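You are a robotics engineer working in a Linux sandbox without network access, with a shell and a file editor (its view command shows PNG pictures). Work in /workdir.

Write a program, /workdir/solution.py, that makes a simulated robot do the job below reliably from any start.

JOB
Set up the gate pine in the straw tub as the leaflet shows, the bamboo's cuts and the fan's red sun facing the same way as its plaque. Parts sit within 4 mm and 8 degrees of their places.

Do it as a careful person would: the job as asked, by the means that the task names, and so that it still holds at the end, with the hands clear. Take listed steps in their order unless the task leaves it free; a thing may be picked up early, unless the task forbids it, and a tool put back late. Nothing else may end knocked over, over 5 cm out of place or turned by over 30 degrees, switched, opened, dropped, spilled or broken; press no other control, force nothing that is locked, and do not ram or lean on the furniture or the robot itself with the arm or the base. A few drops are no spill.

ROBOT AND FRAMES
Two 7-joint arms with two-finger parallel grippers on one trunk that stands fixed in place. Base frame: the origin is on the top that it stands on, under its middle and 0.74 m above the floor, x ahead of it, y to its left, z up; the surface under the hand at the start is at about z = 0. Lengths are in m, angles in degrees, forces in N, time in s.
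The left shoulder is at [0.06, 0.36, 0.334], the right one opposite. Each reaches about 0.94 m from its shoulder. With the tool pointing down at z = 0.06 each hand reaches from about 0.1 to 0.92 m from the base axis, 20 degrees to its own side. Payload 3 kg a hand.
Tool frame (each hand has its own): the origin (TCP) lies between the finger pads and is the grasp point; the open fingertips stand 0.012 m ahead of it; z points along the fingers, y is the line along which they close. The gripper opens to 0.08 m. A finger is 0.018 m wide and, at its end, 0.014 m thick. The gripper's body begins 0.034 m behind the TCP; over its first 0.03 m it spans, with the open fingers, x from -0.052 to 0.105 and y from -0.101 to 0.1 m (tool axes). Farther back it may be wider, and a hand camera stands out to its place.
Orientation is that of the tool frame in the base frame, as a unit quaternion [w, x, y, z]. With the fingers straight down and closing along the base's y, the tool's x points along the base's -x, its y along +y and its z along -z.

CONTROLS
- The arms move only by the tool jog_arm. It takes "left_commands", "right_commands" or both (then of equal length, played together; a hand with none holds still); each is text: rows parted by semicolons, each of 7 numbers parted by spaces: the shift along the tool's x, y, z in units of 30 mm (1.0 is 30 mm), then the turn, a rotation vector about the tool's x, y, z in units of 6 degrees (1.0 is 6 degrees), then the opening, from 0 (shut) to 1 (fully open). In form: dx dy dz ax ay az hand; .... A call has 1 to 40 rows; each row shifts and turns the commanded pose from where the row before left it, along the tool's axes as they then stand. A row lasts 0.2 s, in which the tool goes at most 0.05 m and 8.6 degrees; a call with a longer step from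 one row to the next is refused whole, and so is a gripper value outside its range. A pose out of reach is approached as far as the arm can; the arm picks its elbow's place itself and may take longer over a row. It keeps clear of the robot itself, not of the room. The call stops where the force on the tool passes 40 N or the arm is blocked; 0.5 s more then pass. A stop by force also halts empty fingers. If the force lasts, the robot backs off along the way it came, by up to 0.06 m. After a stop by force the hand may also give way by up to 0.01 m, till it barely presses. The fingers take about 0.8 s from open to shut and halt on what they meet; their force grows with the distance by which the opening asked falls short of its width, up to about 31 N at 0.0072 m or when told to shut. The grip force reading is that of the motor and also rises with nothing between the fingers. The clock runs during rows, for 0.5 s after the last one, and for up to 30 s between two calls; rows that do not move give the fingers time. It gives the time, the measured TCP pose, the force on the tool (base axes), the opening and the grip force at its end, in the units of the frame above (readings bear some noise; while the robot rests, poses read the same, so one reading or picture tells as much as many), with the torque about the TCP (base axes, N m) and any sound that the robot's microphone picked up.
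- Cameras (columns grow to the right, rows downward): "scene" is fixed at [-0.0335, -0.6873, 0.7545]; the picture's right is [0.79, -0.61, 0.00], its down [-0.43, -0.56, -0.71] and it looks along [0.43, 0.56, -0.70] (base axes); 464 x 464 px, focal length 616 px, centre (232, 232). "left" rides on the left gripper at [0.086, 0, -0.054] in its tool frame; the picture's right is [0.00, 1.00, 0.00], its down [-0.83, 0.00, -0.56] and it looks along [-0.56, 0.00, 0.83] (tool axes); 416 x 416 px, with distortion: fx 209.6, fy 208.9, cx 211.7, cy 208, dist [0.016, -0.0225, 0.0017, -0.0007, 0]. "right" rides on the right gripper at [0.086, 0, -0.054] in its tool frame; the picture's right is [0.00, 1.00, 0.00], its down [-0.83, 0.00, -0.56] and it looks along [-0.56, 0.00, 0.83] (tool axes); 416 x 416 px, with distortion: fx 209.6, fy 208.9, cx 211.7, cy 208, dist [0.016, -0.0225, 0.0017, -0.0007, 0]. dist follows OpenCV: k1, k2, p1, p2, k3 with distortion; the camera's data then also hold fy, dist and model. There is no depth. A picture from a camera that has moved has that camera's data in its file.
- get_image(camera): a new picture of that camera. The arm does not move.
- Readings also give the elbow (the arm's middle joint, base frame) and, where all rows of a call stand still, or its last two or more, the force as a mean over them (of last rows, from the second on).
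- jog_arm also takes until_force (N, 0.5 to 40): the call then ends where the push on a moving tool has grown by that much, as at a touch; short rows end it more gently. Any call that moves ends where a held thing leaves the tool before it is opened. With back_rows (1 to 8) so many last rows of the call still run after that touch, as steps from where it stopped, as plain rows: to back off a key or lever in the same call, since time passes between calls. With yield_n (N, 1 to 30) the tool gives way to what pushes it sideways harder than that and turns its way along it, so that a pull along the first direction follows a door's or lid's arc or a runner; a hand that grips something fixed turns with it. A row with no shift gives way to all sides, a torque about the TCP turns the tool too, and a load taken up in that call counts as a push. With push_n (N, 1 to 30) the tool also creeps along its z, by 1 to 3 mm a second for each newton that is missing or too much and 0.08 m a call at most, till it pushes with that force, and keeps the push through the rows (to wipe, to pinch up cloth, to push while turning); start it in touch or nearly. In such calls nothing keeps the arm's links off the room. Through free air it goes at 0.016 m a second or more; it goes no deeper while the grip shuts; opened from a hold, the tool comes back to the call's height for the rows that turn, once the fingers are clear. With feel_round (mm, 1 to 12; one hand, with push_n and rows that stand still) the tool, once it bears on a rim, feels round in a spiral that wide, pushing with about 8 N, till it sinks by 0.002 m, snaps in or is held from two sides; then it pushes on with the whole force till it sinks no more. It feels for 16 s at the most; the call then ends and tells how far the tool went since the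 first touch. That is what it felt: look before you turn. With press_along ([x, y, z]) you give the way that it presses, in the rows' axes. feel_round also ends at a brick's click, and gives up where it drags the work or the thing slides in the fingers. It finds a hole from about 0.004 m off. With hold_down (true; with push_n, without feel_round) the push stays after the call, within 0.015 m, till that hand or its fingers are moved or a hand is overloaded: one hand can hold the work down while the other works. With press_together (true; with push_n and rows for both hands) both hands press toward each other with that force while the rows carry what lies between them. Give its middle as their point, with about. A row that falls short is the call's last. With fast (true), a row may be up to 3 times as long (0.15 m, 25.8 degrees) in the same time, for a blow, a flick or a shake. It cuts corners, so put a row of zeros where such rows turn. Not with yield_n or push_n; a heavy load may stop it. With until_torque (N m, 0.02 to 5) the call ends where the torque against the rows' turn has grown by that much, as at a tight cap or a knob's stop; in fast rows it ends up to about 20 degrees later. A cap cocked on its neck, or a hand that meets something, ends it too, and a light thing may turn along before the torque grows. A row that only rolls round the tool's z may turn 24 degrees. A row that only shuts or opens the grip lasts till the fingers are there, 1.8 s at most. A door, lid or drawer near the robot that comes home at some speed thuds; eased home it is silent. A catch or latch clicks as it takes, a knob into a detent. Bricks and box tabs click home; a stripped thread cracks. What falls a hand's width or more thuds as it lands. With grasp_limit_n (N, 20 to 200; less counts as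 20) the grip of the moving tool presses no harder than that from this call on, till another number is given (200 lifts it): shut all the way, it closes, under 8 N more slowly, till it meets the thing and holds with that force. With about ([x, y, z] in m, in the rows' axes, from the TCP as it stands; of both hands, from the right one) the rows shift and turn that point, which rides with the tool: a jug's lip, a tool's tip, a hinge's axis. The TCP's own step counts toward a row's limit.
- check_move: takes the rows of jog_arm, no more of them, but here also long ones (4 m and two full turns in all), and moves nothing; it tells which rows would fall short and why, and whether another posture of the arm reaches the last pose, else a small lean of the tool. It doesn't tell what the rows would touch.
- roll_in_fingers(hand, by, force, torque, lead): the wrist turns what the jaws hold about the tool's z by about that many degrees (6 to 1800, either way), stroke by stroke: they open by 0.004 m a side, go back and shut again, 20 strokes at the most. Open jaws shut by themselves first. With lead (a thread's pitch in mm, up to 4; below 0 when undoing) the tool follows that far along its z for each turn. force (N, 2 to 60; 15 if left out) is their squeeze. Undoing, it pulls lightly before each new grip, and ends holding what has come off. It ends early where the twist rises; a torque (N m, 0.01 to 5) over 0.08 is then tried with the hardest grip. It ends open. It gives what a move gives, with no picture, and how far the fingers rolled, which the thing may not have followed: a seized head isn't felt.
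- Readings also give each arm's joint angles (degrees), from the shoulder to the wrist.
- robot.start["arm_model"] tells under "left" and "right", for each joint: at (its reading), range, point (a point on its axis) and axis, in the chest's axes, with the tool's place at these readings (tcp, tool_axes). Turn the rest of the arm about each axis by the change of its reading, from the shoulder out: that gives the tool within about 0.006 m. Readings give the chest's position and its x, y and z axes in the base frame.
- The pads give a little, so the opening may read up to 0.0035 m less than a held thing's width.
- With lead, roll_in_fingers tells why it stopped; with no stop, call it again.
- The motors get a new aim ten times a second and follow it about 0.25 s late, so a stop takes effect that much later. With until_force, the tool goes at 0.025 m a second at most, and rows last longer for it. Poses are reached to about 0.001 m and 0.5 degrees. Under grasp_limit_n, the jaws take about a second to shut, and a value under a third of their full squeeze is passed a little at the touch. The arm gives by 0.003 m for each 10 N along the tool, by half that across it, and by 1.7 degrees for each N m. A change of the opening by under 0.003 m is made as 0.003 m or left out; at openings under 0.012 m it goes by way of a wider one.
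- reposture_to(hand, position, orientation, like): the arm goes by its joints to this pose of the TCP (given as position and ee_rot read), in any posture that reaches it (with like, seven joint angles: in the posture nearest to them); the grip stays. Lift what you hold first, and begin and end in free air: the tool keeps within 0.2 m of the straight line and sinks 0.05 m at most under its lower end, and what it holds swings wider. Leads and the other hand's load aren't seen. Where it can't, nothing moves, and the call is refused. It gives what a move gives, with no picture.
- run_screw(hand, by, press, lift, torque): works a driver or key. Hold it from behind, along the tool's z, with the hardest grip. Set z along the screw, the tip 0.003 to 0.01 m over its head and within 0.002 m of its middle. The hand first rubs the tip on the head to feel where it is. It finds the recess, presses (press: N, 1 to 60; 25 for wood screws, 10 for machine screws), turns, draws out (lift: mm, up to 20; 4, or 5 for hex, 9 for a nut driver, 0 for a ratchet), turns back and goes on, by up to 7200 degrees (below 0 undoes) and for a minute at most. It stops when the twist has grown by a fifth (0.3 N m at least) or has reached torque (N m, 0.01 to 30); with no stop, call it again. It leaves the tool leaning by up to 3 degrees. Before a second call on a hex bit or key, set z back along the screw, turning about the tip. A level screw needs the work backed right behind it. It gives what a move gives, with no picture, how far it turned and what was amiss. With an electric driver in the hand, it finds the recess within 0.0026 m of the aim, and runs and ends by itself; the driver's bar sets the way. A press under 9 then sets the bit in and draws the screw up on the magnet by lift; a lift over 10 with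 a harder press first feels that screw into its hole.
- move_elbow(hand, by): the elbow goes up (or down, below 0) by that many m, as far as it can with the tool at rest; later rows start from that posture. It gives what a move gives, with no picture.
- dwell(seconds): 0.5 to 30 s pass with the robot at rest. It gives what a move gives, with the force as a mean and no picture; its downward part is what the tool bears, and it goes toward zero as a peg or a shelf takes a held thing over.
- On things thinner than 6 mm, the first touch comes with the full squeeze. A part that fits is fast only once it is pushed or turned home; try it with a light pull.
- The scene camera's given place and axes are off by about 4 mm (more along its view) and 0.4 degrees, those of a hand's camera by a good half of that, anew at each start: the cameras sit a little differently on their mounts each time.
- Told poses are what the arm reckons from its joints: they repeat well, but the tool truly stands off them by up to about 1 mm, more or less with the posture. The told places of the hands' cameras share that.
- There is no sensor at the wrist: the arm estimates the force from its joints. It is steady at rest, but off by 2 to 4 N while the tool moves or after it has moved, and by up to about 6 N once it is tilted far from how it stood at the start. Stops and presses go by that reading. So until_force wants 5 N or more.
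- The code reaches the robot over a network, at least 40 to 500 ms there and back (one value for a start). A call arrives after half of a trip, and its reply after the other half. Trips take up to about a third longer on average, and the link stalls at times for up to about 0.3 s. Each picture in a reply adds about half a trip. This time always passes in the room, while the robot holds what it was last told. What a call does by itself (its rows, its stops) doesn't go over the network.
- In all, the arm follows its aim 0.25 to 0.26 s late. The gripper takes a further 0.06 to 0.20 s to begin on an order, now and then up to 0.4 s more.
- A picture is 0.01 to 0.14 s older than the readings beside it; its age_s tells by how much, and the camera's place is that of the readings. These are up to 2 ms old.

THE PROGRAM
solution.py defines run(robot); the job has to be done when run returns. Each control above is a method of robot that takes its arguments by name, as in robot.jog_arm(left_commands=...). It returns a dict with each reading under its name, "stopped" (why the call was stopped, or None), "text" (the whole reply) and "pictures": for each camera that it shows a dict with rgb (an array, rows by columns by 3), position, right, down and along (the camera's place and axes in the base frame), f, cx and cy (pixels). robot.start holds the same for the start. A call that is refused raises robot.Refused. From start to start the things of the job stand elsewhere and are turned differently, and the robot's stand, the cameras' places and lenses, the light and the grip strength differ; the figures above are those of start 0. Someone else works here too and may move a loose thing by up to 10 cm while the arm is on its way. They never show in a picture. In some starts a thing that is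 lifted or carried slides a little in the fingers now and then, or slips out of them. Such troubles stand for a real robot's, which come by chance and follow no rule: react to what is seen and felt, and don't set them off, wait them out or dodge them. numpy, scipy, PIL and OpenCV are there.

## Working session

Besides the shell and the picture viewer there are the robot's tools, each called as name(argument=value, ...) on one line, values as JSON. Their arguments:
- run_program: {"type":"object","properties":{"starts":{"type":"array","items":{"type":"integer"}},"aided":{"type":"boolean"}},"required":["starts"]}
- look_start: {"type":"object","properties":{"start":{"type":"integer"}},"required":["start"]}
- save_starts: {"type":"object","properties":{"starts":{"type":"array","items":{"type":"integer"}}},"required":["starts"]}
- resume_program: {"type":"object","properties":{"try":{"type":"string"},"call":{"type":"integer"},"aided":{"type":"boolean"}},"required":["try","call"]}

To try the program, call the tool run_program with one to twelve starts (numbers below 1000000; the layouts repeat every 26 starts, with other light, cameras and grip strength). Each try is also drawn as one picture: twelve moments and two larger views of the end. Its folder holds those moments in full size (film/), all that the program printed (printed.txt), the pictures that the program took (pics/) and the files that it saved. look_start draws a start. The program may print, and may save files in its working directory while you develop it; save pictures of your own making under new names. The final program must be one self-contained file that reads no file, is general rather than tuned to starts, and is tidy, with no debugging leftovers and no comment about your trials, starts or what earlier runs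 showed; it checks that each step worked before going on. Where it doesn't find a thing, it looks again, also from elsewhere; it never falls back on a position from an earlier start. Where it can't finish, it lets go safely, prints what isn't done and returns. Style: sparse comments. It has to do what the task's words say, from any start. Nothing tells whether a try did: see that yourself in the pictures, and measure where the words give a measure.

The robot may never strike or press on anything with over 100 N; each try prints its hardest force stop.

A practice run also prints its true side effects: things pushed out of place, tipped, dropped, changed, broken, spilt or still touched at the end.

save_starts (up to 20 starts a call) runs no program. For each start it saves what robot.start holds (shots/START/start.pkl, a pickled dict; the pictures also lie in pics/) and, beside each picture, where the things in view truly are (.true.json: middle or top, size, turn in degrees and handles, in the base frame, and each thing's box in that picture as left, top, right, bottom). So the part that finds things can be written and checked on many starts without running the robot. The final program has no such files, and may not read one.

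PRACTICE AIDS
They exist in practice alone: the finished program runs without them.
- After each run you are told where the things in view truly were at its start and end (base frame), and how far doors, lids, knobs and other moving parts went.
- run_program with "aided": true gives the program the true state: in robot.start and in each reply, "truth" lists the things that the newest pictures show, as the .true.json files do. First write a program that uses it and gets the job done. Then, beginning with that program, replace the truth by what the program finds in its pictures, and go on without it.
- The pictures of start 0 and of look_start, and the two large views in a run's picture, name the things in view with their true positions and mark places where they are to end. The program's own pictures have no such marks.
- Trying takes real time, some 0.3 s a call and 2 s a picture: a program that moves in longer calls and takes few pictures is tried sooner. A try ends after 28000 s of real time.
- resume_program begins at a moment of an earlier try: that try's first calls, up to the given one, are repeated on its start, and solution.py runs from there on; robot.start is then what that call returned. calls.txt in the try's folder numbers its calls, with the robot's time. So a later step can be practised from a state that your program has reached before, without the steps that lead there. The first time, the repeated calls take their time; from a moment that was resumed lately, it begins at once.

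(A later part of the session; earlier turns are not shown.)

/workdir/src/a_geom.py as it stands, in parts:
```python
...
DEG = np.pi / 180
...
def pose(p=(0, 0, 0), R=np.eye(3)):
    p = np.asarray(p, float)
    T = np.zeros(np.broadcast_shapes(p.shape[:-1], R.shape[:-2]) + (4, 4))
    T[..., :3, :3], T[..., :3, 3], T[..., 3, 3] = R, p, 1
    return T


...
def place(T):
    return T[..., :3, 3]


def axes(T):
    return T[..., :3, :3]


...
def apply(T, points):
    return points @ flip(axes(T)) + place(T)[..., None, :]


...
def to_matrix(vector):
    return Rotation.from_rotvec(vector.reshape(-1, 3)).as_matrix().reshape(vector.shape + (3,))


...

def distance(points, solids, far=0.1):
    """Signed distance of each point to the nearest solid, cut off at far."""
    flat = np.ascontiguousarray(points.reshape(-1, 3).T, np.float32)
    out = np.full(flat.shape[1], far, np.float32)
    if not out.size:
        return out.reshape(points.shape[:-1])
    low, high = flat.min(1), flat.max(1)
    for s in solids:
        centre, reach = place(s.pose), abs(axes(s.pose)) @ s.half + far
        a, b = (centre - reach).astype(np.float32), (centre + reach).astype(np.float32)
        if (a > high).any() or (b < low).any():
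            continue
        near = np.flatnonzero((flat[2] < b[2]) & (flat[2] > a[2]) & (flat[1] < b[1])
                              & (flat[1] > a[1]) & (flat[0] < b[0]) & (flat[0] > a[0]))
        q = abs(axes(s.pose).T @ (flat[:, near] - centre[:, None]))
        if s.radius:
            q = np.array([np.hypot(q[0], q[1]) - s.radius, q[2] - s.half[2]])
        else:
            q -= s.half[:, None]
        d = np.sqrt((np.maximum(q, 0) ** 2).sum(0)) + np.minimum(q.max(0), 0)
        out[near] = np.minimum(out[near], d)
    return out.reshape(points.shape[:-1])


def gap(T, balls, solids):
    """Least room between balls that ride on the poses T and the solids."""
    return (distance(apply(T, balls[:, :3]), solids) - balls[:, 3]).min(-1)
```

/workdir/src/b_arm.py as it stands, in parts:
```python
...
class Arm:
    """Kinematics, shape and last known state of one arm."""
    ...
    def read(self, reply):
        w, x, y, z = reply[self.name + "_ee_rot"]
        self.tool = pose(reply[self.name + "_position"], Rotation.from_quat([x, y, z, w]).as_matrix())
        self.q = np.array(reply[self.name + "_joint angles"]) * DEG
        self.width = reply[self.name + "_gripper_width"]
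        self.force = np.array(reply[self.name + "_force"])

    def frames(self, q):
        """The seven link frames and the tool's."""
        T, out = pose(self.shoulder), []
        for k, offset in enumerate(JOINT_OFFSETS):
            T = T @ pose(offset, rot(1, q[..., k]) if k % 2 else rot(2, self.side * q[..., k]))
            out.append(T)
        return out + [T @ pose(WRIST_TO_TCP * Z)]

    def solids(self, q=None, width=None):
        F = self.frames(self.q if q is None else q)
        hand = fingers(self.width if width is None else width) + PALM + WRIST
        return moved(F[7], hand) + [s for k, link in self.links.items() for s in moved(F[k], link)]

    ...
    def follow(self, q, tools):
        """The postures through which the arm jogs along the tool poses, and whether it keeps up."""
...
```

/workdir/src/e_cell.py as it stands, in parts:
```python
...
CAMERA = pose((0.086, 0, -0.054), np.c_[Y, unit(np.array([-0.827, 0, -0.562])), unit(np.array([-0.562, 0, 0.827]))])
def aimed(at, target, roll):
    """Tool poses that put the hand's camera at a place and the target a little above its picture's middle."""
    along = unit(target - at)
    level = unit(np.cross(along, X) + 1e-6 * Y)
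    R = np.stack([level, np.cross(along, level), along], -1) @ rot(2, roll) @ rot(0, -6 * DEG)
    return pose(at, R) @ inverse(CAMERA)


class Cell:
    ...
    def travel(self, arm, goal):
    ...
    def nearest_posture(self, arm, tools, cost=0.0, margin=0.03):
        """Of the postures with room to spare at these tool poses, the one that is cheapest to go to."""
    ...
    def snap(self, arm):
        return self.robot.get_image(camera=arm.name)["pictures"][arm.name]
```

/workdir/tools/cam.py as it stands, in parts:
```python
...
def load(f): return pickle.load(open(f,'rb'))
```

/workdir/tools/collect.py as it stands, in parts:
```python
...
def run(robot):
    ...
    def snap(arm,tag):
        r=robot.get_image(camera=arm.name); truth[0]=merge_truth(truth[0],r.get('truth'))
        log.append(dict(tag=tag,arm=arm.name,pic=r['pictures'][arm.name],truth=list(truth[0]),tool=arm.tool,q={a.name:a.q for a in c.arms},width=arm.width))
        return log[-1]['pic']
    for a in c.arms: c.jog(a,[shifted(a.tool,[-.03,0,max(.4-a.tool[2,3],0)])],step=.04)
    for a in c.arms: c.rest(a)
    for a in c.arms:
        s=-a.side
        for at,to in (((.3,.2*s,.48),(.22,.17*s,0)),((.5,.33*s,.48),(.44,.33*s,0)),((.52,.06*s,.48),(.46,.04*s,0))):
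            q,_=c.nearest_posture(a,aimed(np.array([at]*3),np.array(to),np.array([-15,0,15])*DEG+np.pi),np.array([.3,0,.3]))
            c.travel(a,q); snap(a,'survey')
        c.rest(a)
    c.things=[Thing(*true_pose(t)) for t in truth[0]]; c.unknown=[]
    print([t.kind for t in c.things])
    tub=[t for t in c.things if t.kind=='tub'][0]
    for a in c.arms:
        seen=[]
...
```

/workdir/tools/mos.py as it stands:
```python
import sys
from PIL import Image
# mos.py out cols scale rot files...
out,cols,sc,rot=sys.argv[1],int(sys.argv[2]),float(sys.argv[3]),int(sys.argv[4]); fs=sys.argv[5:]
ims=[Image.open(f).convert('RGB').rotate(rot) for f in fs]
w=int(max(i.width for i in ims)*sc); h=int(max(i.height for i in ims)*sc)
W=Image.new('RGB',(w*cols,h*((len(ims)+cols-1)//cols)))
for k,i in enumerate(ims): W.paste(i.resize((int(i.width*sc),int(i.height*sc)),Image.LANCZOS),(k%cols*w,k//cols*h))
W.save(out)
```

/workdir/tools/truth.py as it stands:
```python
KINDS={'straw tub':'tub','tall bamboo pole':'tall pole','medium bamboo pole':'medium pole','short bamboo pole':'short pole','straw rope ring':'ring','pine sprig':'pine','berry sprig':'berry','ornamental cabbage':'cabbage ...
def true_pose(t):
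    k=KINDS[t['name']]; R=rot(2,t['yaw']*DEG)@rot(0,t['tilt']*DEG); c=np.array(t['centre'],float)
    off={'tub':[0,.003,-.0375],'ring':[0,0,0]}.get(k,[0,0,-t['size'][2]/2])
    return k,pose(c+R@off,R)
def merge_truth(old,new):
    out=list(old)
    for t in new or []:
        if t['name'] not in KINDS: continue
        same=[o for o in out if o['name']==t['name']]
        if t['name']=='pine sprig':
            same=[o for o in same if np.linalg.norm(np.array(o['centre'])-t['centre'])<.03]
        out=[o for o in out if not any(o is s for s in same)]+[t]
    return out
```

View /workdir/view/a.png

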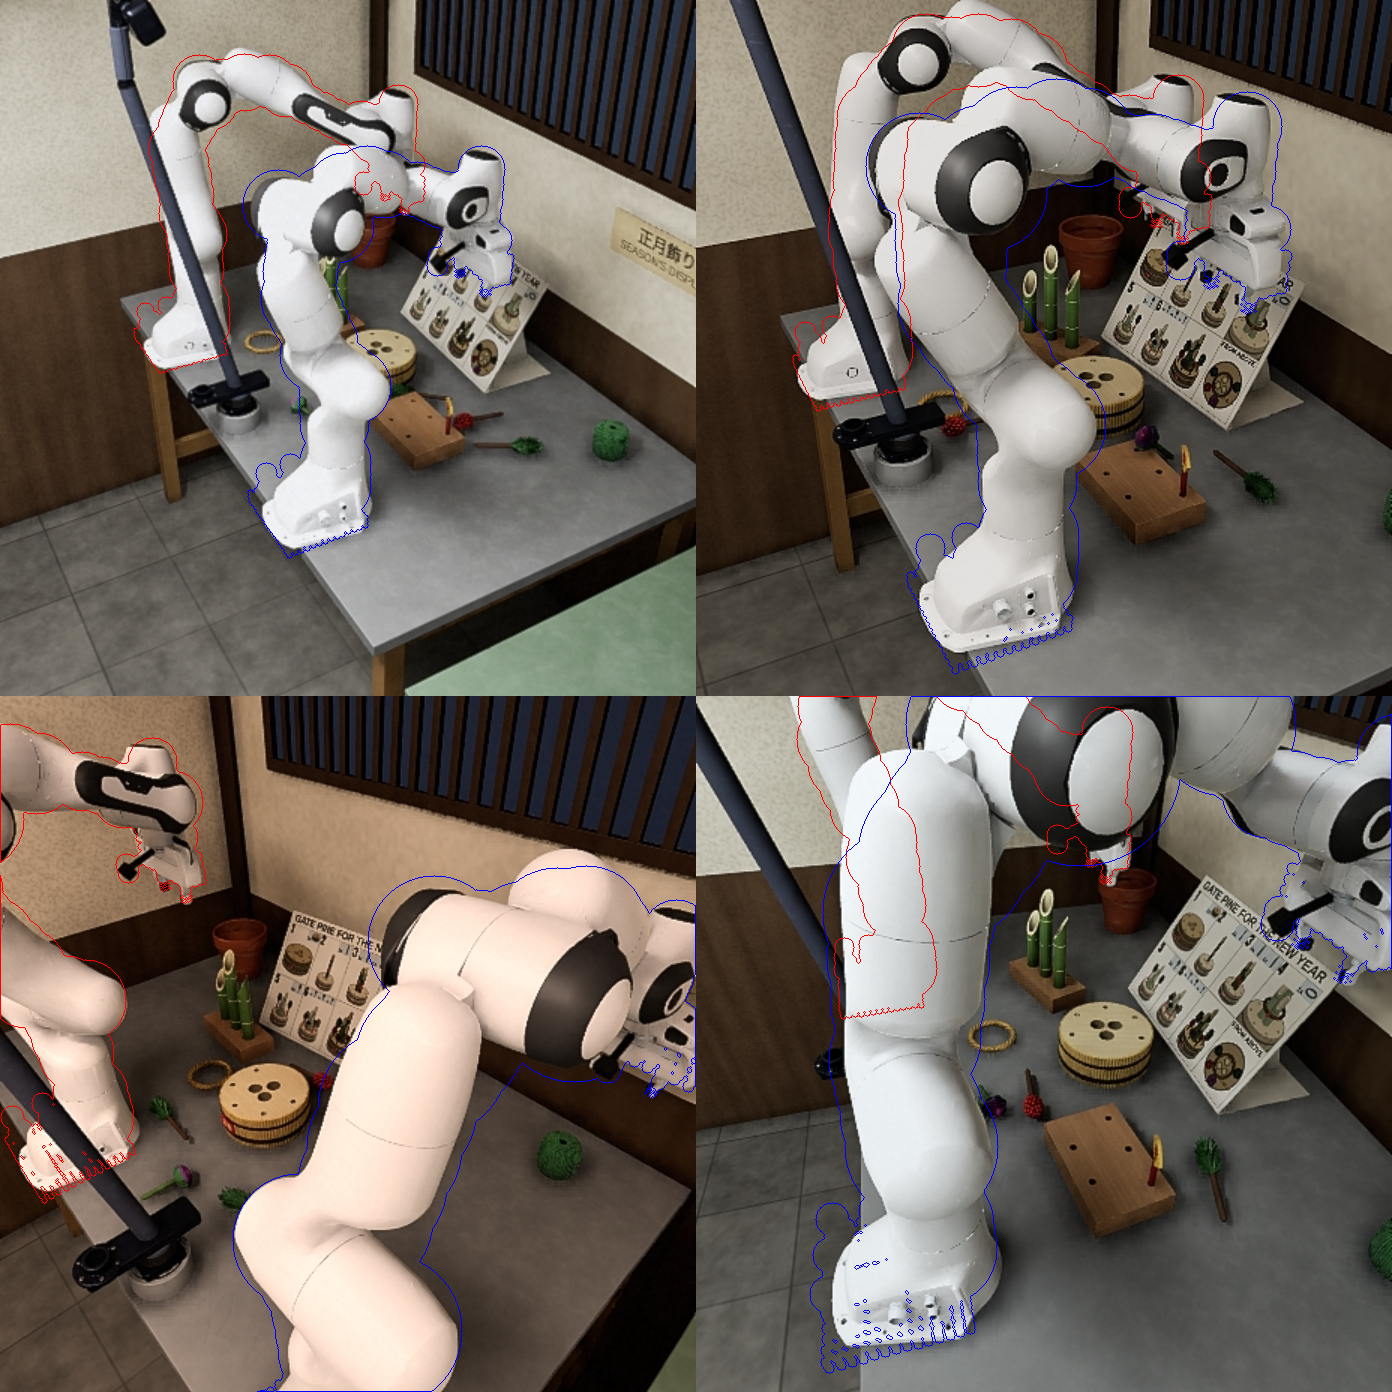

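```bash
cd /workdir; python3 - <<'E'
s=open('src/a_geom.py').read()
s=s.replace("    return (distance(apply(T, balls[:, :3]), solids) - balls[:, 3]).min(-1)","""    out = 0.05
    for some in (balls[balls[:, 3] <= 0.013], balls[balls[:, 3] > 0.013]):
        if len(some):
            room = distance(apply(T, some[:, :3]), solids, some[:, 3].max() + 0.05) - some[:, 3]
            out = np.minimum(out, room.min(-1))
    return out""").replace("Least room between balls that ride on the poses T and the solids.","Least room, up to 0.05, between balls that ride on the poses T and the solids.").replace("solids, far=0.1)","solids, far)")
open('src/a_geom.py','w').write(s)
E
cat src/a_geom.py src/b_arm.py src/c_things.py src/e_cell.py tools/truth.py tools/collect.py > solution.py
```

```text
(no output)
```

run_program(starts=[30], aided=true)

```text
start 30: the program crashed; ended at 9 s after 6 calls; force stops 0; side effects: none; picture: runs/008_start30/film.png
truly, at the start (base frame, m): straw tub middle [0.356, 0.016, 0.038], turned -102.0 degrees; tall bamboo pole middle [0.394, 0.246, 0.125], turned -67.0 degrees; medium bamboo pole middle [0.383, 0.192, 0.108], turned -142.0 degrees; short bamboo pole middle [0.405, 0.3, 0.09], turned -82.0 degrees; straw rope ring middle [0.13, 0.106, 0.007], turned -10.0 degrees; pine sprig middle [0.153, -0.051, 0.019], turned 17.0 degrees; pine sprig middle [0.461, -0.142, 0.019], turned 122.0 degrees; berry sprig middle [0.195, -0.393, 0.04], turned -53.0 degrees; ornamental cabbage middle [0.486, -0.268, 0.014], turned -117.0 degrees; gold fan middle [0.307, -0.338, 0.069], turned -113.0 degrees; leaflet middle [0.666, -0.004, 0.133], turned -86.0 degrees; sprig stand middle [0.265, -0.27, 0.021], turned -88.0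 degrees; pole stand middle [0.394, 0.246, 0.02], turned -102.0 degrees; clay flower pot middle [0.66, 0.53, 0.07], turned -90.0 degrees; twine ball middle [0.66, -0.51, 0.035], turned -90.0 degrees
truly, at the end (base frame, m): straw tub middle [0.356, 0.016, 0.038], turned -102.0 degrees; tall bamboo pole middle [0.394, 0.246, 0.125], turned -67.0 degrees; medium bamboo pole middle [0.383, 0.192, 0.108], turned -142.0 degrees; short bamboo pole middle [0.405, 0.3, 0.09], turned -82.0 degrees; straw rope ring middle [0.13, 0.106, 0.007], turned -10.0 degrees; pine sprig middle [0.153, -0.051, 0.019], turned 17.0 degrees; pine sprig middle [0.461, -0.142, 0.019], turned 122.0 degrees; berry sprig middle [0.195, -0.393, 0.04], turned -53.0 degrees; ornamental cabbage middle [0.486, -0.268, 0.014], turned -117.0 degrees; gold fan middle [0.307, -0.338, 0.069], turned -113.0 degrees; pole stand middle [0.394, 0.246, 0.02], turned -102.0 degrees
Traceback (most recent call last):
  File "solution.py", line 625, in run
    c.travel(a,q); snap(a,'survey')
    ~~~~~~~~^^^^^
  File "solution.py", line 542, in travel
    if joint_distance(arm.q, goal) < 0.01:
       ~~~~~~~~~~~~~~^^^^^^^^^^^^^
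  File "solution.py", line 340, in joint_distance
    return length((a - b) * JOINT_WEIGHTS)
                   ~~^~~
TypeError: unsupported operand type(s) for -: 'float' and 'NoneType'
```

```bash
cd /workdir; R=$(ls -d runs/* | tail -1); python3 tools/mos.py view/a.png 6 0.6 0 $(ls $R/pics/*t.png | tail -n +3)
```

```text
(no output)
```

```bash
cd /workdir; cat > tools/fake.py <<'E'
# kinematic stand-in for the robot (no physics, no pictures); exec after the sources
import pickle, json
def layout(s):
    T=[]
    for c in ['scene','left','right']:
        T=merge_truth(T,json.load(open(f'/workdir/shots/{s}/pics/000_{c}.true.json'))['things'])
    return T
class Fake:
    class Refused(Exception): pass
    def __init__(s,n,truth=None):
        s.start=pickle.load(open(f'/workdir/shots/{n}/start.pkl','rb')); s.truth=truth or layout(n); s.start['truth']=s.truth
        s.arms={h:Arm(h,s.start) for h in('left','right')}; s.t=0; s.calls=0; s.pics=0
    def reply(s):
        s.calls+=1; r={'stopped':None,'time_s':s.t,'text':''}
        for h,a in s.arms.items():
            T=a.frames(a.q)[7]; x,y,z,w=Rotation.from_matrix(axes(T)).as_quat()
            r.update({h+'_position':place(T),h+'_ee_rot':[w,x,y,z],h+'_joint angles':a.q/DEG,h+'_gripper_width':a.width,h+'_force':[0,0,0]})
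        return r
    def jog_arm(s,left_commands=None,right_commands=None,**k):
        for h,c in(('left',left_commands),('right',right_commands)):
            if not c: continue
            a=s.arms[h]; T=a.frames(a.q)[7]
            for row in c.split(';'):
                v=np.array(row.split(),float); T=T@pose(v[:3]*.03,to_matrix(v[3:6]*6*DEG)); s.t+=.2
                q,g=a.follow(a.q,[T,T]); a.q=q[-1]; a.width=v[6]*.08
                if not g: print('FAKE: jog falls short',h,np.round(a.q/DEG))
        s.t+=.7; return s.reply()
    def reposture_to(s,hand,position,orientation,like):
        a=s.arms[hand]; q=np.array(like)*DEG; s.t+=.9+abs(q-a.q).max()/DEG/43; a.q=q; return s.reply()
    def get_image(s,camera):
        s.pics+=1; a=s.arms[camera]; C=a.frames(a.q)[7]@CAMERA; p=dict(s.start['pictures'][camera]); p.update(position=place(C),right=C[:3,0],down=C[:3,1],along=C[:3,2])
        return {'pictures':{camera:p},'truth':s.truth}
E
python3 - <<'E'
s=open('/workdir/tools/collect.py').read()
a=s.index("        for at,to in"); b=s.index("            c.travel(a,q); snap(a,'survey')")
s=s[:a]+"""        for at,to,roll in (((.33,.24*s,.48),(.22,.22*s,0),180),((.38,.33*s,.5),(.42,.33*s,0),0),((.45,.07*s,.5),(.43,.05*s,0),0)):
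            d=np.array([-30,-15,0,15,30]); q,_=c.nearest_posture(a,aimed(np.array([at]*5),np.array(to),(d+roll)*DEG),abs(d)/30)
"""+s[b:]
open('/workdir/tools/collect.py','w').write(s)
E
cat src/a_geom.py src/b_arm.py src/c_things.py src/e_cell.py tools/truth.py tools/collect.py > solution.py; cat solution.py tools/fake.py > /tmp/t.py; cat >> /tmp/t.py <<'E'
import time
for n in (4,0,13,24):
    r=Fake(n); t=time.time(); run(r); print(n,r.t,r.calls,r.pics,time.time()-t)
E
cd /tmp; python3 t.py
```

```text
['tub', 'tall pole', 'medium pole', 'short pole', 'ring', 'pine', 'pine', 'berry', 'cabbage', 'fan', 'leaflet', 'pole stand', 'pot', 'twine']
4 94.55148643155609 43 26 1.5773448944091797
['tub', 'tall pole', 'medium pole', 'short pole', 'pine', 'pine', 'berry', 'cabbage', 'fan', 'leaflet', 'sprig stand', 'pot', 'pole stand', 'twine']
0 77.33769659845773 34 24 1.1064643859863281
['tub', 'tall pole', 'medium pole', 'short pole', 'ring', 'pine', 'berry', 'cabbage', 'fan', 'leaflet', 'pole stand', 'sprig stand', 'pot']
13 88.91563239671804 41 24 1.9149603843688965
['tub', 'tall pole', 'medium pole', 'short pole', 'ring', 'pine', 'pine', 'berry', 'cabbage', 'fan', 'twine', 'leaflet', 'sprig stand', 'pole stand']
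24 124.71648511824033 58 26 4.958714246749878
```

run_program(starts=[30,33,35,37,39,42,46,49,50,51], aided=true)

```text
start 30: the program ran to its end; ended at 96 s after 69 calls; force stops 0; side effects: none; picture: runs/009_start30/film.png
truly, at the start (base frame, m): straw tub middle [0.356, 0.016, 0.038], turned -102.0 degrees; tall bamboo pole middle [0.394, 0.246, 0.125], turned -67.0 degrees; medium bamboo pole middle [0.383, 0.192, 0.108], turned -142.0 degrees; short bamboo pole middle [0.405, 0.3, 0.09], turned -82.0 degrees; straw rope ring middle [0.13, 0.106, 0.007], turned -10.0 degrees; pine sprig middle [0.153, -0.051, 0.019], turned 17.0 degrees; pine sprig middle [0.461, -0.142, 0.019], turned 122.0 degrees; berry sprig middle [0.195, -0.393, 0.04], turned -53.0 degrees; ornamental cabbage middle [0.486, -0.268, 0.014], turned -117.0 degrees; gold fan middle [0.307, -0.338, 0.069], turned -113.0 degrees; leaflet middle [0.666, -0.004, 0.133], turned -86.0 degrees; sprig stand middle [0.265, -0.27, 0.021], turned -88.0 degrees; pole stand middle [0.394, 0.246, 0.02], turned -102.0 degrees; clay flower pot middle [0.66, 0.53, 0.07], turned -90.0 degrees; twine ball middle [0.66, -0.51, 0.035], turned -90.0 degrees
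truly, at the end (base frame, m): straw tub middle [0.356, 0.016, 0.038], turned -102.0 degrees; tall bamboo pole middle [0.394, 0.246, 0.125], turned -67.0 degrees; medium bamboo pole middle [0.383, 0.192, 0.108], turned -142.0 degrees; short bamboo pole middle [0.405, 0.3, 0.09], turned -82.0 degrees; straw rope ring middle [0.13, 0.106, 0.007], turned -10.0 degrees; pine sprig middle [0.153, -0.051, 0.019], turned 17.0 degrees; pine sprig middle [0.461, -0.142, 0.019], turned 122.0 degrees; berry sprig middle [0.195, -0.393, 0.04], turned -53.0 degrees; ornamental cabbage middle [0.486, -0.268, 0.014], turned -117.0 degrees; gold fan middle [0.307, -0.338, 0.069], turned -113.0 degrees
['pot', 'twine', 'pole stand', 'sprig stand', 'tub', 'tall pole', 'medium pole', 'short pole', 'ring', 'pine', 'pine', 'berry', 'cabbage', 'fan', 'leaflet']

start 33: the program ran to its end; ended at 117 s after 77 calls; force stops 0; side effects: none; picture: runs/009_start33/film.png
truly, at the start (base frame, m): straw tub middle [0.347, 0.09, 0.038], turned -90.0 degrees; tall bamboo pole middle [0.432, 0.366, 0.125], turned -81.0 degrees; medium bamboo pole middle [0.408, 0.316, 0.108], turned -156.0 degrees; short bamboo pole middle [0.456, 0.415, 0.09], turned -96.0 degrees; straw rope ring middle [0.216, 0.345, 0.007], turned -62.0 degrees; pine sprig middle [0.465, 0.084, 0.019], turned 17.0 degrees; berry sprig middle [0.228, 0.186, 0.018], turned 0.0 degrees; ornamental cabbage middle [0.521, -0.274, 0.014], turned -15.0 degrees; pole stand middle [0.432, 0.366, 0.02], turned -116.0 degrees; leaflet middle [0.658, 0.097, 0.133], turned -91.0 degrees; clay flower pot middle [0.66, 0.63, 0.07], turned -90.0 degrees; twine ball middle [0.66, -0.41, 0.035], turned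 -90.0 degrees; sprig stand middle [0.32, -0.15, 0.021], turned -90.0 degrees
truly, at the end (base frame, m): straw tub middle [0.347, 0.09, 0.038], turned -90.0 degrees; tall bamboo pole middle [0.432, 0.366, 0.125], turned -81.0 degrees; medium bamboo pole middle [0.408, 0.316, 0.108], turned -156.0 degrees; short bamboo pole middle [0.456, 0.415, 0.09], turned -96.0 degrees; straw rope ring middle [0.216, 0.345, 0.007], turned -62.0 degrees; pine sprig middle [0.465, 0.084, 0.019], turned 17.0 degrees; pine sprig middle [0.11, -0.178, 0.019], turned -45.0 degrees; berry sprig middle [0.228, 0.186, 0.018], turned 0.0 degrees; ornamental cabbage middle [0.521, -0.274, 0.014], turned -15.0 degrees; gold fan middle [0.36, -0.22, 0.069], turned -115.0 degrees
['pot', 'twine', 'pole stand', 'tub', 'tall pole', 'medium pole', 'short pole', 'ring', 'pine', 'pine', 'berry', 'cabbage', 'fan', 'sprig stand', 'leaflet']

start 35: the program ran to its end; ended at 155 s after 79 calls; force stops 0; side effects: none; picture: runs/009_start35/film.png
truly, at the start (base frame, m): straw tub middle [0.337, 0.18, 0.038], turned -92.0 degrees; tall bamboo pole middle [0.455, 0.456, 0.125], turned -60.0 degrees; medium bamboo pole middle [0.45, 0.402, 0.108], turned -135.0 degrees; short bamboo pole middle [0.46, 0.511, 0.09], turned -75.0 degrees; straw rope ring middle [0.323, 0.378, 0.007], turned -89.0 degrees; pine sprig middle [0.177, 0.296, 0.019], turned 178.0 degrees; pine sprig middle [0.179, -0.011, 0.019], turned -154.0 degrees; berry sprig middle [0.483, 0.21, 0.018], turned 11.0 degrees; ornamental cabbage middle [0.087, 0.146, 0.014], turned 79.0 degrees; twine ball middle [0.66, -0.31, 0.035], turned -90.0 degrees; pole stand middle [0.455, 0.456, 0.02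], turned -95.0 degrees; leaflet middle [0.656, 0.285, 0.133], turned -83.0 degrees; clay flower pot middle [0.66, 0.73, 0.07], turned -90.0 degrees
truly, at the end (base frame, m): straw tub middle [0.337, 0.18, 0.038], turned -92.0 degrees; straw rope ring middle [0.323, 0.378, 0.007], turned -89.0 degrees; pine sprig middle [0.177, 0.296, 0.019], turned 178.0 degrees; pine sprig middle [0.179, -0.011, 0.019], turned -154.0 degrees; berry sprig middle [0.483, 0.21, 0.018], turned 11.0 degrees; ornamental cabbage middle [0.087, 0.146, 0.014], turned 79.0 degrees; gold fan middle [0.46, -0.116, 0.069], turned -88.0 degrees
['twine', 'pot', 'pole stand', 'leaflet', 'tub', 'tall pole', 'medium pole', 'short pole', 'ring', 'pine', 'pine', 'berry', 'cabbage', 'fan', 'sprig stand']

start 37: the program ran to its end; ended at 140 s after 73 calls; force stops 0; side effects: none; picture: runs/009_start37/film.png
truly, at the start (base frame, m): straw tub middle [0.359, 0.016, 0.038], turned -87.0 degrees; tall bamboo pole middle [0.424, 0.233, 0.125], turned -76.0 degrees; medium bamboo pole middle [0.405, 0.182, 0.108], turned -151.0 degrees; short bamboo pole middle [0.444, 0.285, 0.09], turned -91.0 degrees; straw rope ring middle [0.168, 0.177, 0.007], turned 125.0 degrees; pine sprig middle [0.459, -0.137, 0.019], turned 115.0 degrees; pine sprig middle [0.161, -0.192, 0.019], turned 167.0 degrees; berry sprig middle [0.132, 0.006, 0.018], turned 143.0 degrees; ornamental cabbage middle [0.414, -0.221, 0.037], turned -94.0 degrees; gold fan middle [0.399, -0.346, 0.069], turned -104.0 degrees; pole stand middle [0.424, 0.233, 0.02], turned -111.0 degrees; clay flower pot middle [0.66, 0.53, 0.07], turned -90.0 degrees; leaflet middle [0.654, 0.013, 0.133], turned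 -92.0 degrees; sprig stand middle [0.347, -0.285, 0.021], turned -79.0 degrees; twine ball middle [0.66, -0.51, 0.035], turned -90.0 degrees
truly, at the end (base frame, m): straw tub middle [0.359, 0.016, 0.038], turned -87.0 degrees; tall bamboo pole middle [0.424, 0.233, 0.125], turned -76.0 degrees; medium bamboo pole middle [0.405, 0.182, 0.108], turned -151.0 degrees; short bamboo pole middle [0.444, 0.285, 0.09], turned -91.0 degrees; straw rope ring middle [0.168, 0.177, 0.007], turned 125.0 degrees; pine sprig middle [0.459, -0.137, 0.019], turned 115.0 degrees; pine sprig middle [0.161, -0.192, 0.019], turned 167.0 degrees; berry sprig middle [0.132, 0.006, 0.018], turned 143.0 degrees; ornamental cabbage middle [0.414, -0.221, 0.037], turned -94.0 degrees; gold fan middle [0.399, -0.346, 0.069], turned -104.0 degrees
['pot', 'twine', 'pole stand', 'sprig stand', 'tub', 'tall pole', 'medium pole', 'short pole', 'ring', 'pine', 'pine', 'berry', 'cabbage', 'fan', 'leaflet']

start 39: the program ran to its end; ended at 103 s after 71 calls; force stops 0; side effects: none; picture: runs/009_start39/film.png
truly, at the start (base frame, m): straw tub middle [0.38, 0.01, 0.038], turned -95.0 degrees; tall bamboo pole middle [0.411, 0.25, 0.125], turned -30.0 degrees; medium bamboo pole middle [0.435, 0.2, 0.108], turned -105.0 degrees; short bamboo pole middle [0.388, 0.299, 0.09], turned -45.0 degrees; straw rope ring middle [0.132, 0.154, 0.007], turned -30.0 degrees; pine sprig middle [0.142, -0.185, 0.019], turned -162.0 degrees; pine sprig middle [0.502, -0.295, 0.019], turned 4.0 degrees; berry sprig middle [0.154, 0.061, 0.018], turned -93.0 degrees; ornamental cabbage middle [0.401, -0.181, 0.037], turned 124.0 degrees; gold fan middle [0.36, -0.32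, 0.069], turned -115.0 degrees; leaflet middle [0.65, 0.06, 0.133], turned -86.0 degrees; pole stand middle [0.411, 0.25, 0.02], turned -65.0 degrees; twine ball middle [0.66, -0.51, 0.035], turned -90.0 degrees; sprig stand middle [0.32, -0.25, 0.021], turned -90.0 degrees; clay flower pot middle [0.66, 0.53, 0.07], turned -90.0 degrees
truly, at the end (base frame, m): straw tub middle [0.38, 0.01, 0.038], turned -95.0 degrees; tall bamboo pole middle [0.411, 0.25, 0.125], turned -30.0 degrees; medium bamboo pole middle [0.435, 0.2, 0.108], turned -105.0 degrees; short bamboo pole middle [0.388, 0.299, 0.09], turned -45.0 degrees; straw rope ring middle [0.132, 0.154, 0.007], turned -30.0 degrees; pine sprig middle [0.142, -0.185, 0.019], turned -162.0 degrees; pine sprig middle [0.502, -0.295, 0.019], turned 4.0 degrees; berry sprig middle [0.154, 0.061, 0.018], turned -93.0 degrees; ornamental cabbage middle [0.401, -0.181, 0.037], turned 124.0 degrees; gold fan middle [0.36, -0.32, 0.069], turned -115.0 degrees
['twine', 'pot', 'pole stand', 'tub', 'tall pole', 'medium pole', 'short pole', 'ring', 'pine', 'pine', 'berry', 'cabbage', 'fan', 'leaflet', 'sprig stand']

start 42: the program ran to its end; ended at 109 s after 73 calls; force stops 0; side effects: none; picture: runs/009_start42/film.png
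truly, at the start (base frame, m): straw tub middle [0.347, -0.11, 0.038], turned -90.0 degrees; tall bamboo pole middle [0.433, 0.12, 0.125], turned -33.0 degrees; medium bamboo pole middle [0.454, 0.069, 0.108], turned -108.0 degrees; short bamboo pole middle [0.412, 0.171, 0.09], turned -48.0 degrees; straw rope ring middle [0.168, 0.153, 0.007], turned -102.0 degrees; pine sprig middle [0.176, -0.015, 0.019], turned 111.0 degrees; pine sprig middle [0.476, -0.087, 0.019], turned 1.0 degrees; berry sprig middle [0.208, -0.406, 0.018], turned -29.0 degrees; ornamental cabbage middle [0.196, -0.261, 0.014], turned -119.0 degrees; gold fan middle [0.463, -0.38, 0.069], turned -90.0 degrees; pole stand middle [0.433, 0.12, 0.02], turned -68.0 degrees; leaflet middle [0.662, -0.021, 0.133], turned -84.0 degrees; sprig stand middle [0.398, -0.333, 0.021], turned -65.0 degrees; clay flower pot middle [0.66, 0.43, 0.07], turned -90.0 degrees; twine ball middle [0.66, -0.61, 0.035], turned -90.0 degrees
truly, at the end (base frame, m): straw tub middle [0.347, -0.11, 0.038], turned -90.0 degrees; tall bamboo pole middle [0.433, 0.12, 0.125], turned -33.0 degrees; medium bamboo pole middle [0.454, 0.069, 0.108], turned -108.0 degrees; short bamboo pole middle [0.412, 0.171, 0.09], turned -48.0 degrees; straw rope ring middle [0.168, 0.153, 0.007], turned -102.0 degrees; pine sprig middle [0.176, -0.015, 0.019], turned 111.0 degrees; pine sprig middle [0.476, -0.087, 0.019], turned 1.0 degrees; berry sprig middle [0.148, -0.486, 0.014], turned 155.0 degrees; ornamental cabbage middle [0.196, -0.261, 0.014], turned -119.0 degrees; gold fan middle [0.463, -0.38, 0.069], turned -90.0 degrees
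['pot', 'twine', 'sprig stand', 'tub', 'tall pole', 'medium pole', 'short pole', 'ring', 'pine', 'pine', 'berry', 'cabbage', 'fan', 'leaflet', 'pole stand']

start 46: the program ran to its end; ended at 110 s after 68 calls; force stops 0; side effects: none; picture: runs/009_start46/film.png
truly, at the start (base frame, m): straw tub middle [0.18, 0.037, 0.038], turned -116.0 degrees; tall bamboo pole middle [0.354, 0.316, 0.125], turned -25.0 degrees; medium bamboo pole middle [0.382, 0.268, 0.108], turned -100.0 degrees; short bamboo pole middle [0.327, 0.363, 0.09], turned -40.0 degrees; straw rope ring middle [0.194, 0.268, 0.007], turned 99.0 degrees; pine sprig middle [0.418, -0.064, 0.019], turned -117.0 degrees; pine sprig middle [0.383, 0.03, 0.019], turned -89.0 degrees; berry sprig middle [0.389, -0.173, 0.018], turned 97.0 degrees; ornamental cabbage middle [0.435, -0.261, 0.014], turned -98.0 degrees; leaflet middle [0.578, 0.072, 0.133], turned -89.0 degrees; clay flower pot middle [0.61, 0.58, 0.07], turned -90.0 degrees; pole stand middle [0.354, 0.316, 0.02], turned -60.0 degrees
truly, at the end (base frame, m): straw tub middle [0.189, 0.085, 0.038], turned -115.0 degrees; tall bamboo pole middle [0.354, 0.316, 0.125], turned -25.0 degrees; medium bamboo pole middle [0.382, 0.268, 0.108], turned -100.0 degrees; short bamboo pole middle [0.327, 0.363, 0.09], turned -40.0 degrees; straw rope ring middle [0.194, 0.268, 0.007], turned 99.0 degrees; pine sprig middle [0.418, -0.064, 0.019], turned -117.0 degrees; pine sprig middle [0.383, 0.03, 0.019], turned -89.0 degrees; berry sprig middle [0.389, -0.173, 0.018], turned 97.0 degrees; ornamental cabbage middle [0.435, -0.261, 0.014], turned -98.0 degrees; gold fan middle [0.259, -0.267, 0.069], turned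 -114.0 degrees
['pot', 'pole stand', 'sprig stand', 'tub', 'tall pole', 'medium pole', 'short pole', 'ring', 'pine', 'pine', 'berry', 'cabbage', 'fan', 'leaflet']

start 49: the program ran to its end; ended at 111 s after 69 calls; force stops 0; side effects: none; picture: runs/009_start49/film.png
truly, at the start (base frame, m): straw tub middle [0.391, 0.124, 0.038], turned 88.0 degrees; tall bamboo pole middle [0.339, 0.38, 0.125], turned -46.0 degrees; medium bamboo pole middle [0.347, 0.326, 0.108], turned -121.0 degrees; short bamboo pole middle [0.33, 0.435, 0.09], turned -61.0 degrees; straw rope ring middle [0.193, 0.137, 0.007], turned -131.0 degrees; pine sprig middle [0.398, -0.097, 0.061], turned 100.0 degrees; pine sprig middle [0.127, -0.116, 0.019], turned 170.0 degrees; berry sprig middle [0.476, -0.136, 0.018], turned -85.0 degrees; ornamental cabbage middle [0.492, -0.029, 0.014], turned 112.0 degrees; gold fan middle [0.36, -0.22, 0.069], turned -115.0 degrees; leaflet middle [0.677, 0.055, 0.133], turned -89.0 degrees; pole stand middle [0.339, 0.38, 0.02], turned -81.0 degrees; sprig stand middle [0.32, -0.15, 0.021], turned -90.0 degrees; clay flower pot middle [0.66, 0.63, 0.07], turned -90.0 degrees
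truly, at the end (base frame, m): straw tub middle [0.391, 0.124, 0.038], turned 88.0 degrees; tall bamboo pole middle [0.339, 0.38, 0.125], turned -46.0 degrees; medium bamboo pole middle [0.347, 0.326, 0.108], turned -121.0 degrees; short bamboo pole middle [0.33, 0.435, 0.09], turned -61.0 degrees; straw rope ring middle [0.193, 0.137, 0.007], turned -131.0 degrees; pine sprig middle [0.398, -0.097, 0.061], turned 100.0 degrees; pine sprig middle [0.127, -0.116, 0.019], turned 170.0 degrees; berry sprig middle [0.476, -0.136, 0.018], turned -85.0 degrees; ornamental cabbage middle [0.492, -0.029, 0.014], turned 112.0 degrees; gold fan middle [0.36, -0.22, 0.069], turned -115.0 degrees
['pot', 'pole stand', 'tub', 'tall pole', 'medium pole', 'short pole', 'ring', 'pine', 'pine', 'berry', 'cabbage', 'fan', 'sprig stand', 'leaflet']

start 50: the program crashed; ended at 97 s after 58 calls; force stops 0; side effects: none; picture: runs/009_start50/film.png
truly, at the start (base frame, m): straw tub middle [0.301, -0.038, 0.038], turned 77.0 degrees; tall bamboo pole middle [0.28, 0.182, 0.125], turned -50.0 degrees; medium bamboo pole middle [0.285, 0.127, 0.108], turned -125.0 degrees; short bamboo pole middle [0.276, 0.236, 0.09], turned -65.0 degrees; straw rope ring middle [0.111, 0.172, 0.007], turned -64.0 degrees; pine sprig middle [0.121, 0.048, 0.019], turned 16.0 degrees; pine sprig middle [0.12, -0.128, 0.019], turned 164.0 degrees; berry sprig middle [-0.015, -0.214, 0.018], turned -31.0 degrees; ornamental cabbage middle [0.241, -0.482, 0.014], turned 17.0 degrees; gold fan middle [0.298, -0.353, 0.069], turned -109.0 degrees; twine ball middle [0.56, -0.56, 0.035], turned -90.0 degrees; leaflet middle [0.562, 0.049, 0.133], turned -92.0 degrees;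 sprig stand middle [0.251, -0.288, 0.021], turned -84.0 degrees
truly, at the end (base frame, m): straw tub middle [0.301, -0.038, 0.038], turned 77.0 degrees; tall bamboo pole middle [0.28, 0.182, 0.125], turned -50.0 degrees; medium bamboo pole middle [0.285, 0.127, 0.108], turned -125.0 degrees; short bamboo pole middle [0.276, 0.236, 0.09], turned -65.0 degrees; straw rope ring middle [0.111, 0.172, 0.007], turned -64.0 degrees; pine sprig middle [0.121, 0.048, 0.019], turned 16.0 degrees; pine sprig middle [0.12, -0.128, 0.019], turned 164.0 degrees; berry sprig middle [-0.015, -0.214, 0.018], turned -31.0 degrees; ornamental cabbage middle [0.241, -0.482, 0.014], turned 17.0 degrees; gold fan middle [0.298, -0.353, 0.069], turned -109.0 degrees
['twine', 'pot', 'pole stand', 'sprig stand', 'tub', 'tall pole', 'medium pole', 'short pole', 'ring', 'pine', 'pine', 'berry', 'cabbage', 'fan', 'leaflet']
Traceback (most recent call last):
  File "solution.py", line 523, in hop
    reply = self.robot.reposture_to(hand=arm.name, position=place(T).tolist(),
Refused: it found no way there; nothing moved

During handling of the above exception, another exception occurred:

Traceback (most recent call last):
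  File "solution.py", line 641, in run
    q,_=c.view(a,pts,.17,(30,45,60,75),seen,[t]); c.travel(a,q); seen.append(snap(a,t.kind)['position'])
                                                  ~~~~~~~~^^^^^
  File "solution.py", line 550, in travel
    self.hop(arm, q)
    ~~~~~~~~^^^^^^^^
  File "solution.py", line 526, in hop
    raise Trouble(f"the {arm.name} arm refused a move: {refusal}")
<run_path>.Trouble: the right arm refused a move: it found no way there; nothing moved

start 51: the program crashed; ended at 139 s after 67 calls; force stops 0; side effects: none; picture: runs/009_start51/film.png
truly, at the start (base frame, m): straw tub middle [0.402, -0.096, 0.038], turned -6.0 degrees; tall bamboo pole middle [0.361, 0.126, 0.125], turned -63.0 degrees; medium bamboo pole middle [0.353, 0.071, 0.108], turned -138.0 degrees; short bamboo pole middle [0.368, 0.18, 0.09], turned -78.0 degrees; straw rope ring middle [0.142, 0.004, 0.007], turned 82.0 degrees; pine sprig middle [0.268, -0.485, 0.019], turned 61.0 degrees; pine sprig middle [0.456, -0.298, 0.019], turned 3.0 degrees; berry sprig middle [0.078, -0.207, 0.018], turned 109.0 degrees; ornamental cabbage middle [0.202, -0.208, 0.014], turned 171.0 degrees; gold fan middle [0.368, -0.443, 0.069], turned -116.0 degrees; leaflet middle [0.633, -0.125, 0.133], turned -86.0 degrees; twine ball middle [0.66, -0.61, 0.035], turned -90.0 degrees; sprig stand middle [0.329, -0.372, 0.021], turned -91.0 degrees; pole stand middle [0.361, 0.126, 0.02], turned -98.0 degrees; clay flower pot middle [0.66, 0.43, 0.07], turned -90.0 degrees
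truly, at the end (base frame, m): straw rope ring middle [0.142, 0.004, 0.007], turned 82.0 degrees; pine sprig middle [0.268, -0.485, 0.019], turned 61.0 degrees
['twine', 'pot', 'sprig stand', 'tub', 'tall pole', 'medium pole', 'short pole', 'ring', 'pine', 'pine', 'berry', 'cabbage', 'fan', 'leaflet', 'pole stand']
Traceback (most recent call last):
  File "solution.py", line 523, in hop
    reply = self.robot.reposture_to(hand=arm.name, position=place(T).tolist(),
Refused: it found no way there; nothing moved

During handling of the above exception, another exception occurred:

Traceback (most recent call last):
  File "solution.py", line 641, in run
    q,_=c.view(a,pts,.17,(30,45,60,75),seen,[t]); c.travel(a,q); seen.append(snap(a,t.kind)['position'])
                                                  ~~~~~~~~^^^^^
  File "solution.py", line 550, in travel
    self.hop(arm, q)
    ~~~~~~~~^^^^^^^^
  File "solution.py", line 526, in hop
    raise Trouble(f"the {arm.name} arm refused a move: {refusal}")
<run_path>.Trouble: the right arm refused a move: it found no way there; nothing moved
```

```bash
cd /workdir; ls -d runs/*/data.pkl; R=$(ls -d runs/*start30 | tail -1); python3 tools/mos.py view/a.png 6 0.6 0 $(ls $R/pics/*t.png | tail -n +3)
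```

```text
runs/009_start30/data.pkl
runs/009_start33/data.pkl
runs/009_start35/data.pkl
runs/009_start37/data.pkl
runs/009_start39/data.pkl
runs/009_start42/data.pkl
runs/009_start46/data.pkl
runs/009_start49/data.pkl
```

View /workdir/view/a.png

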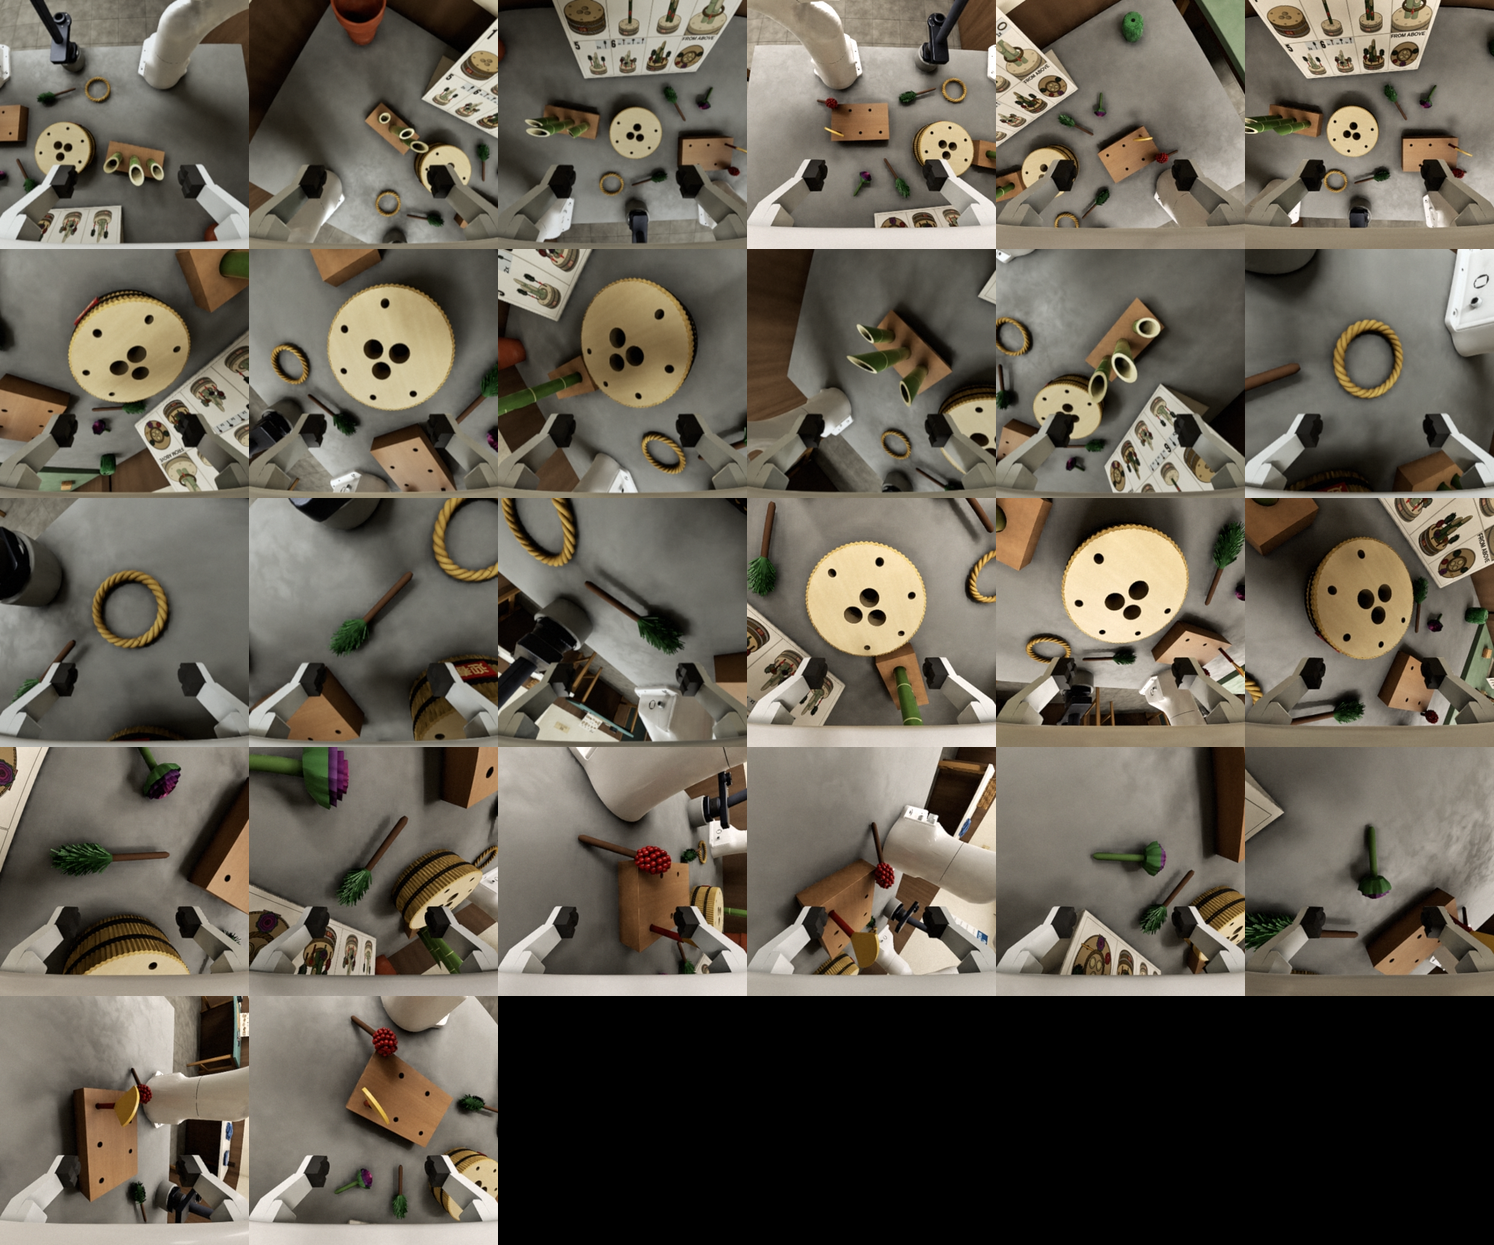

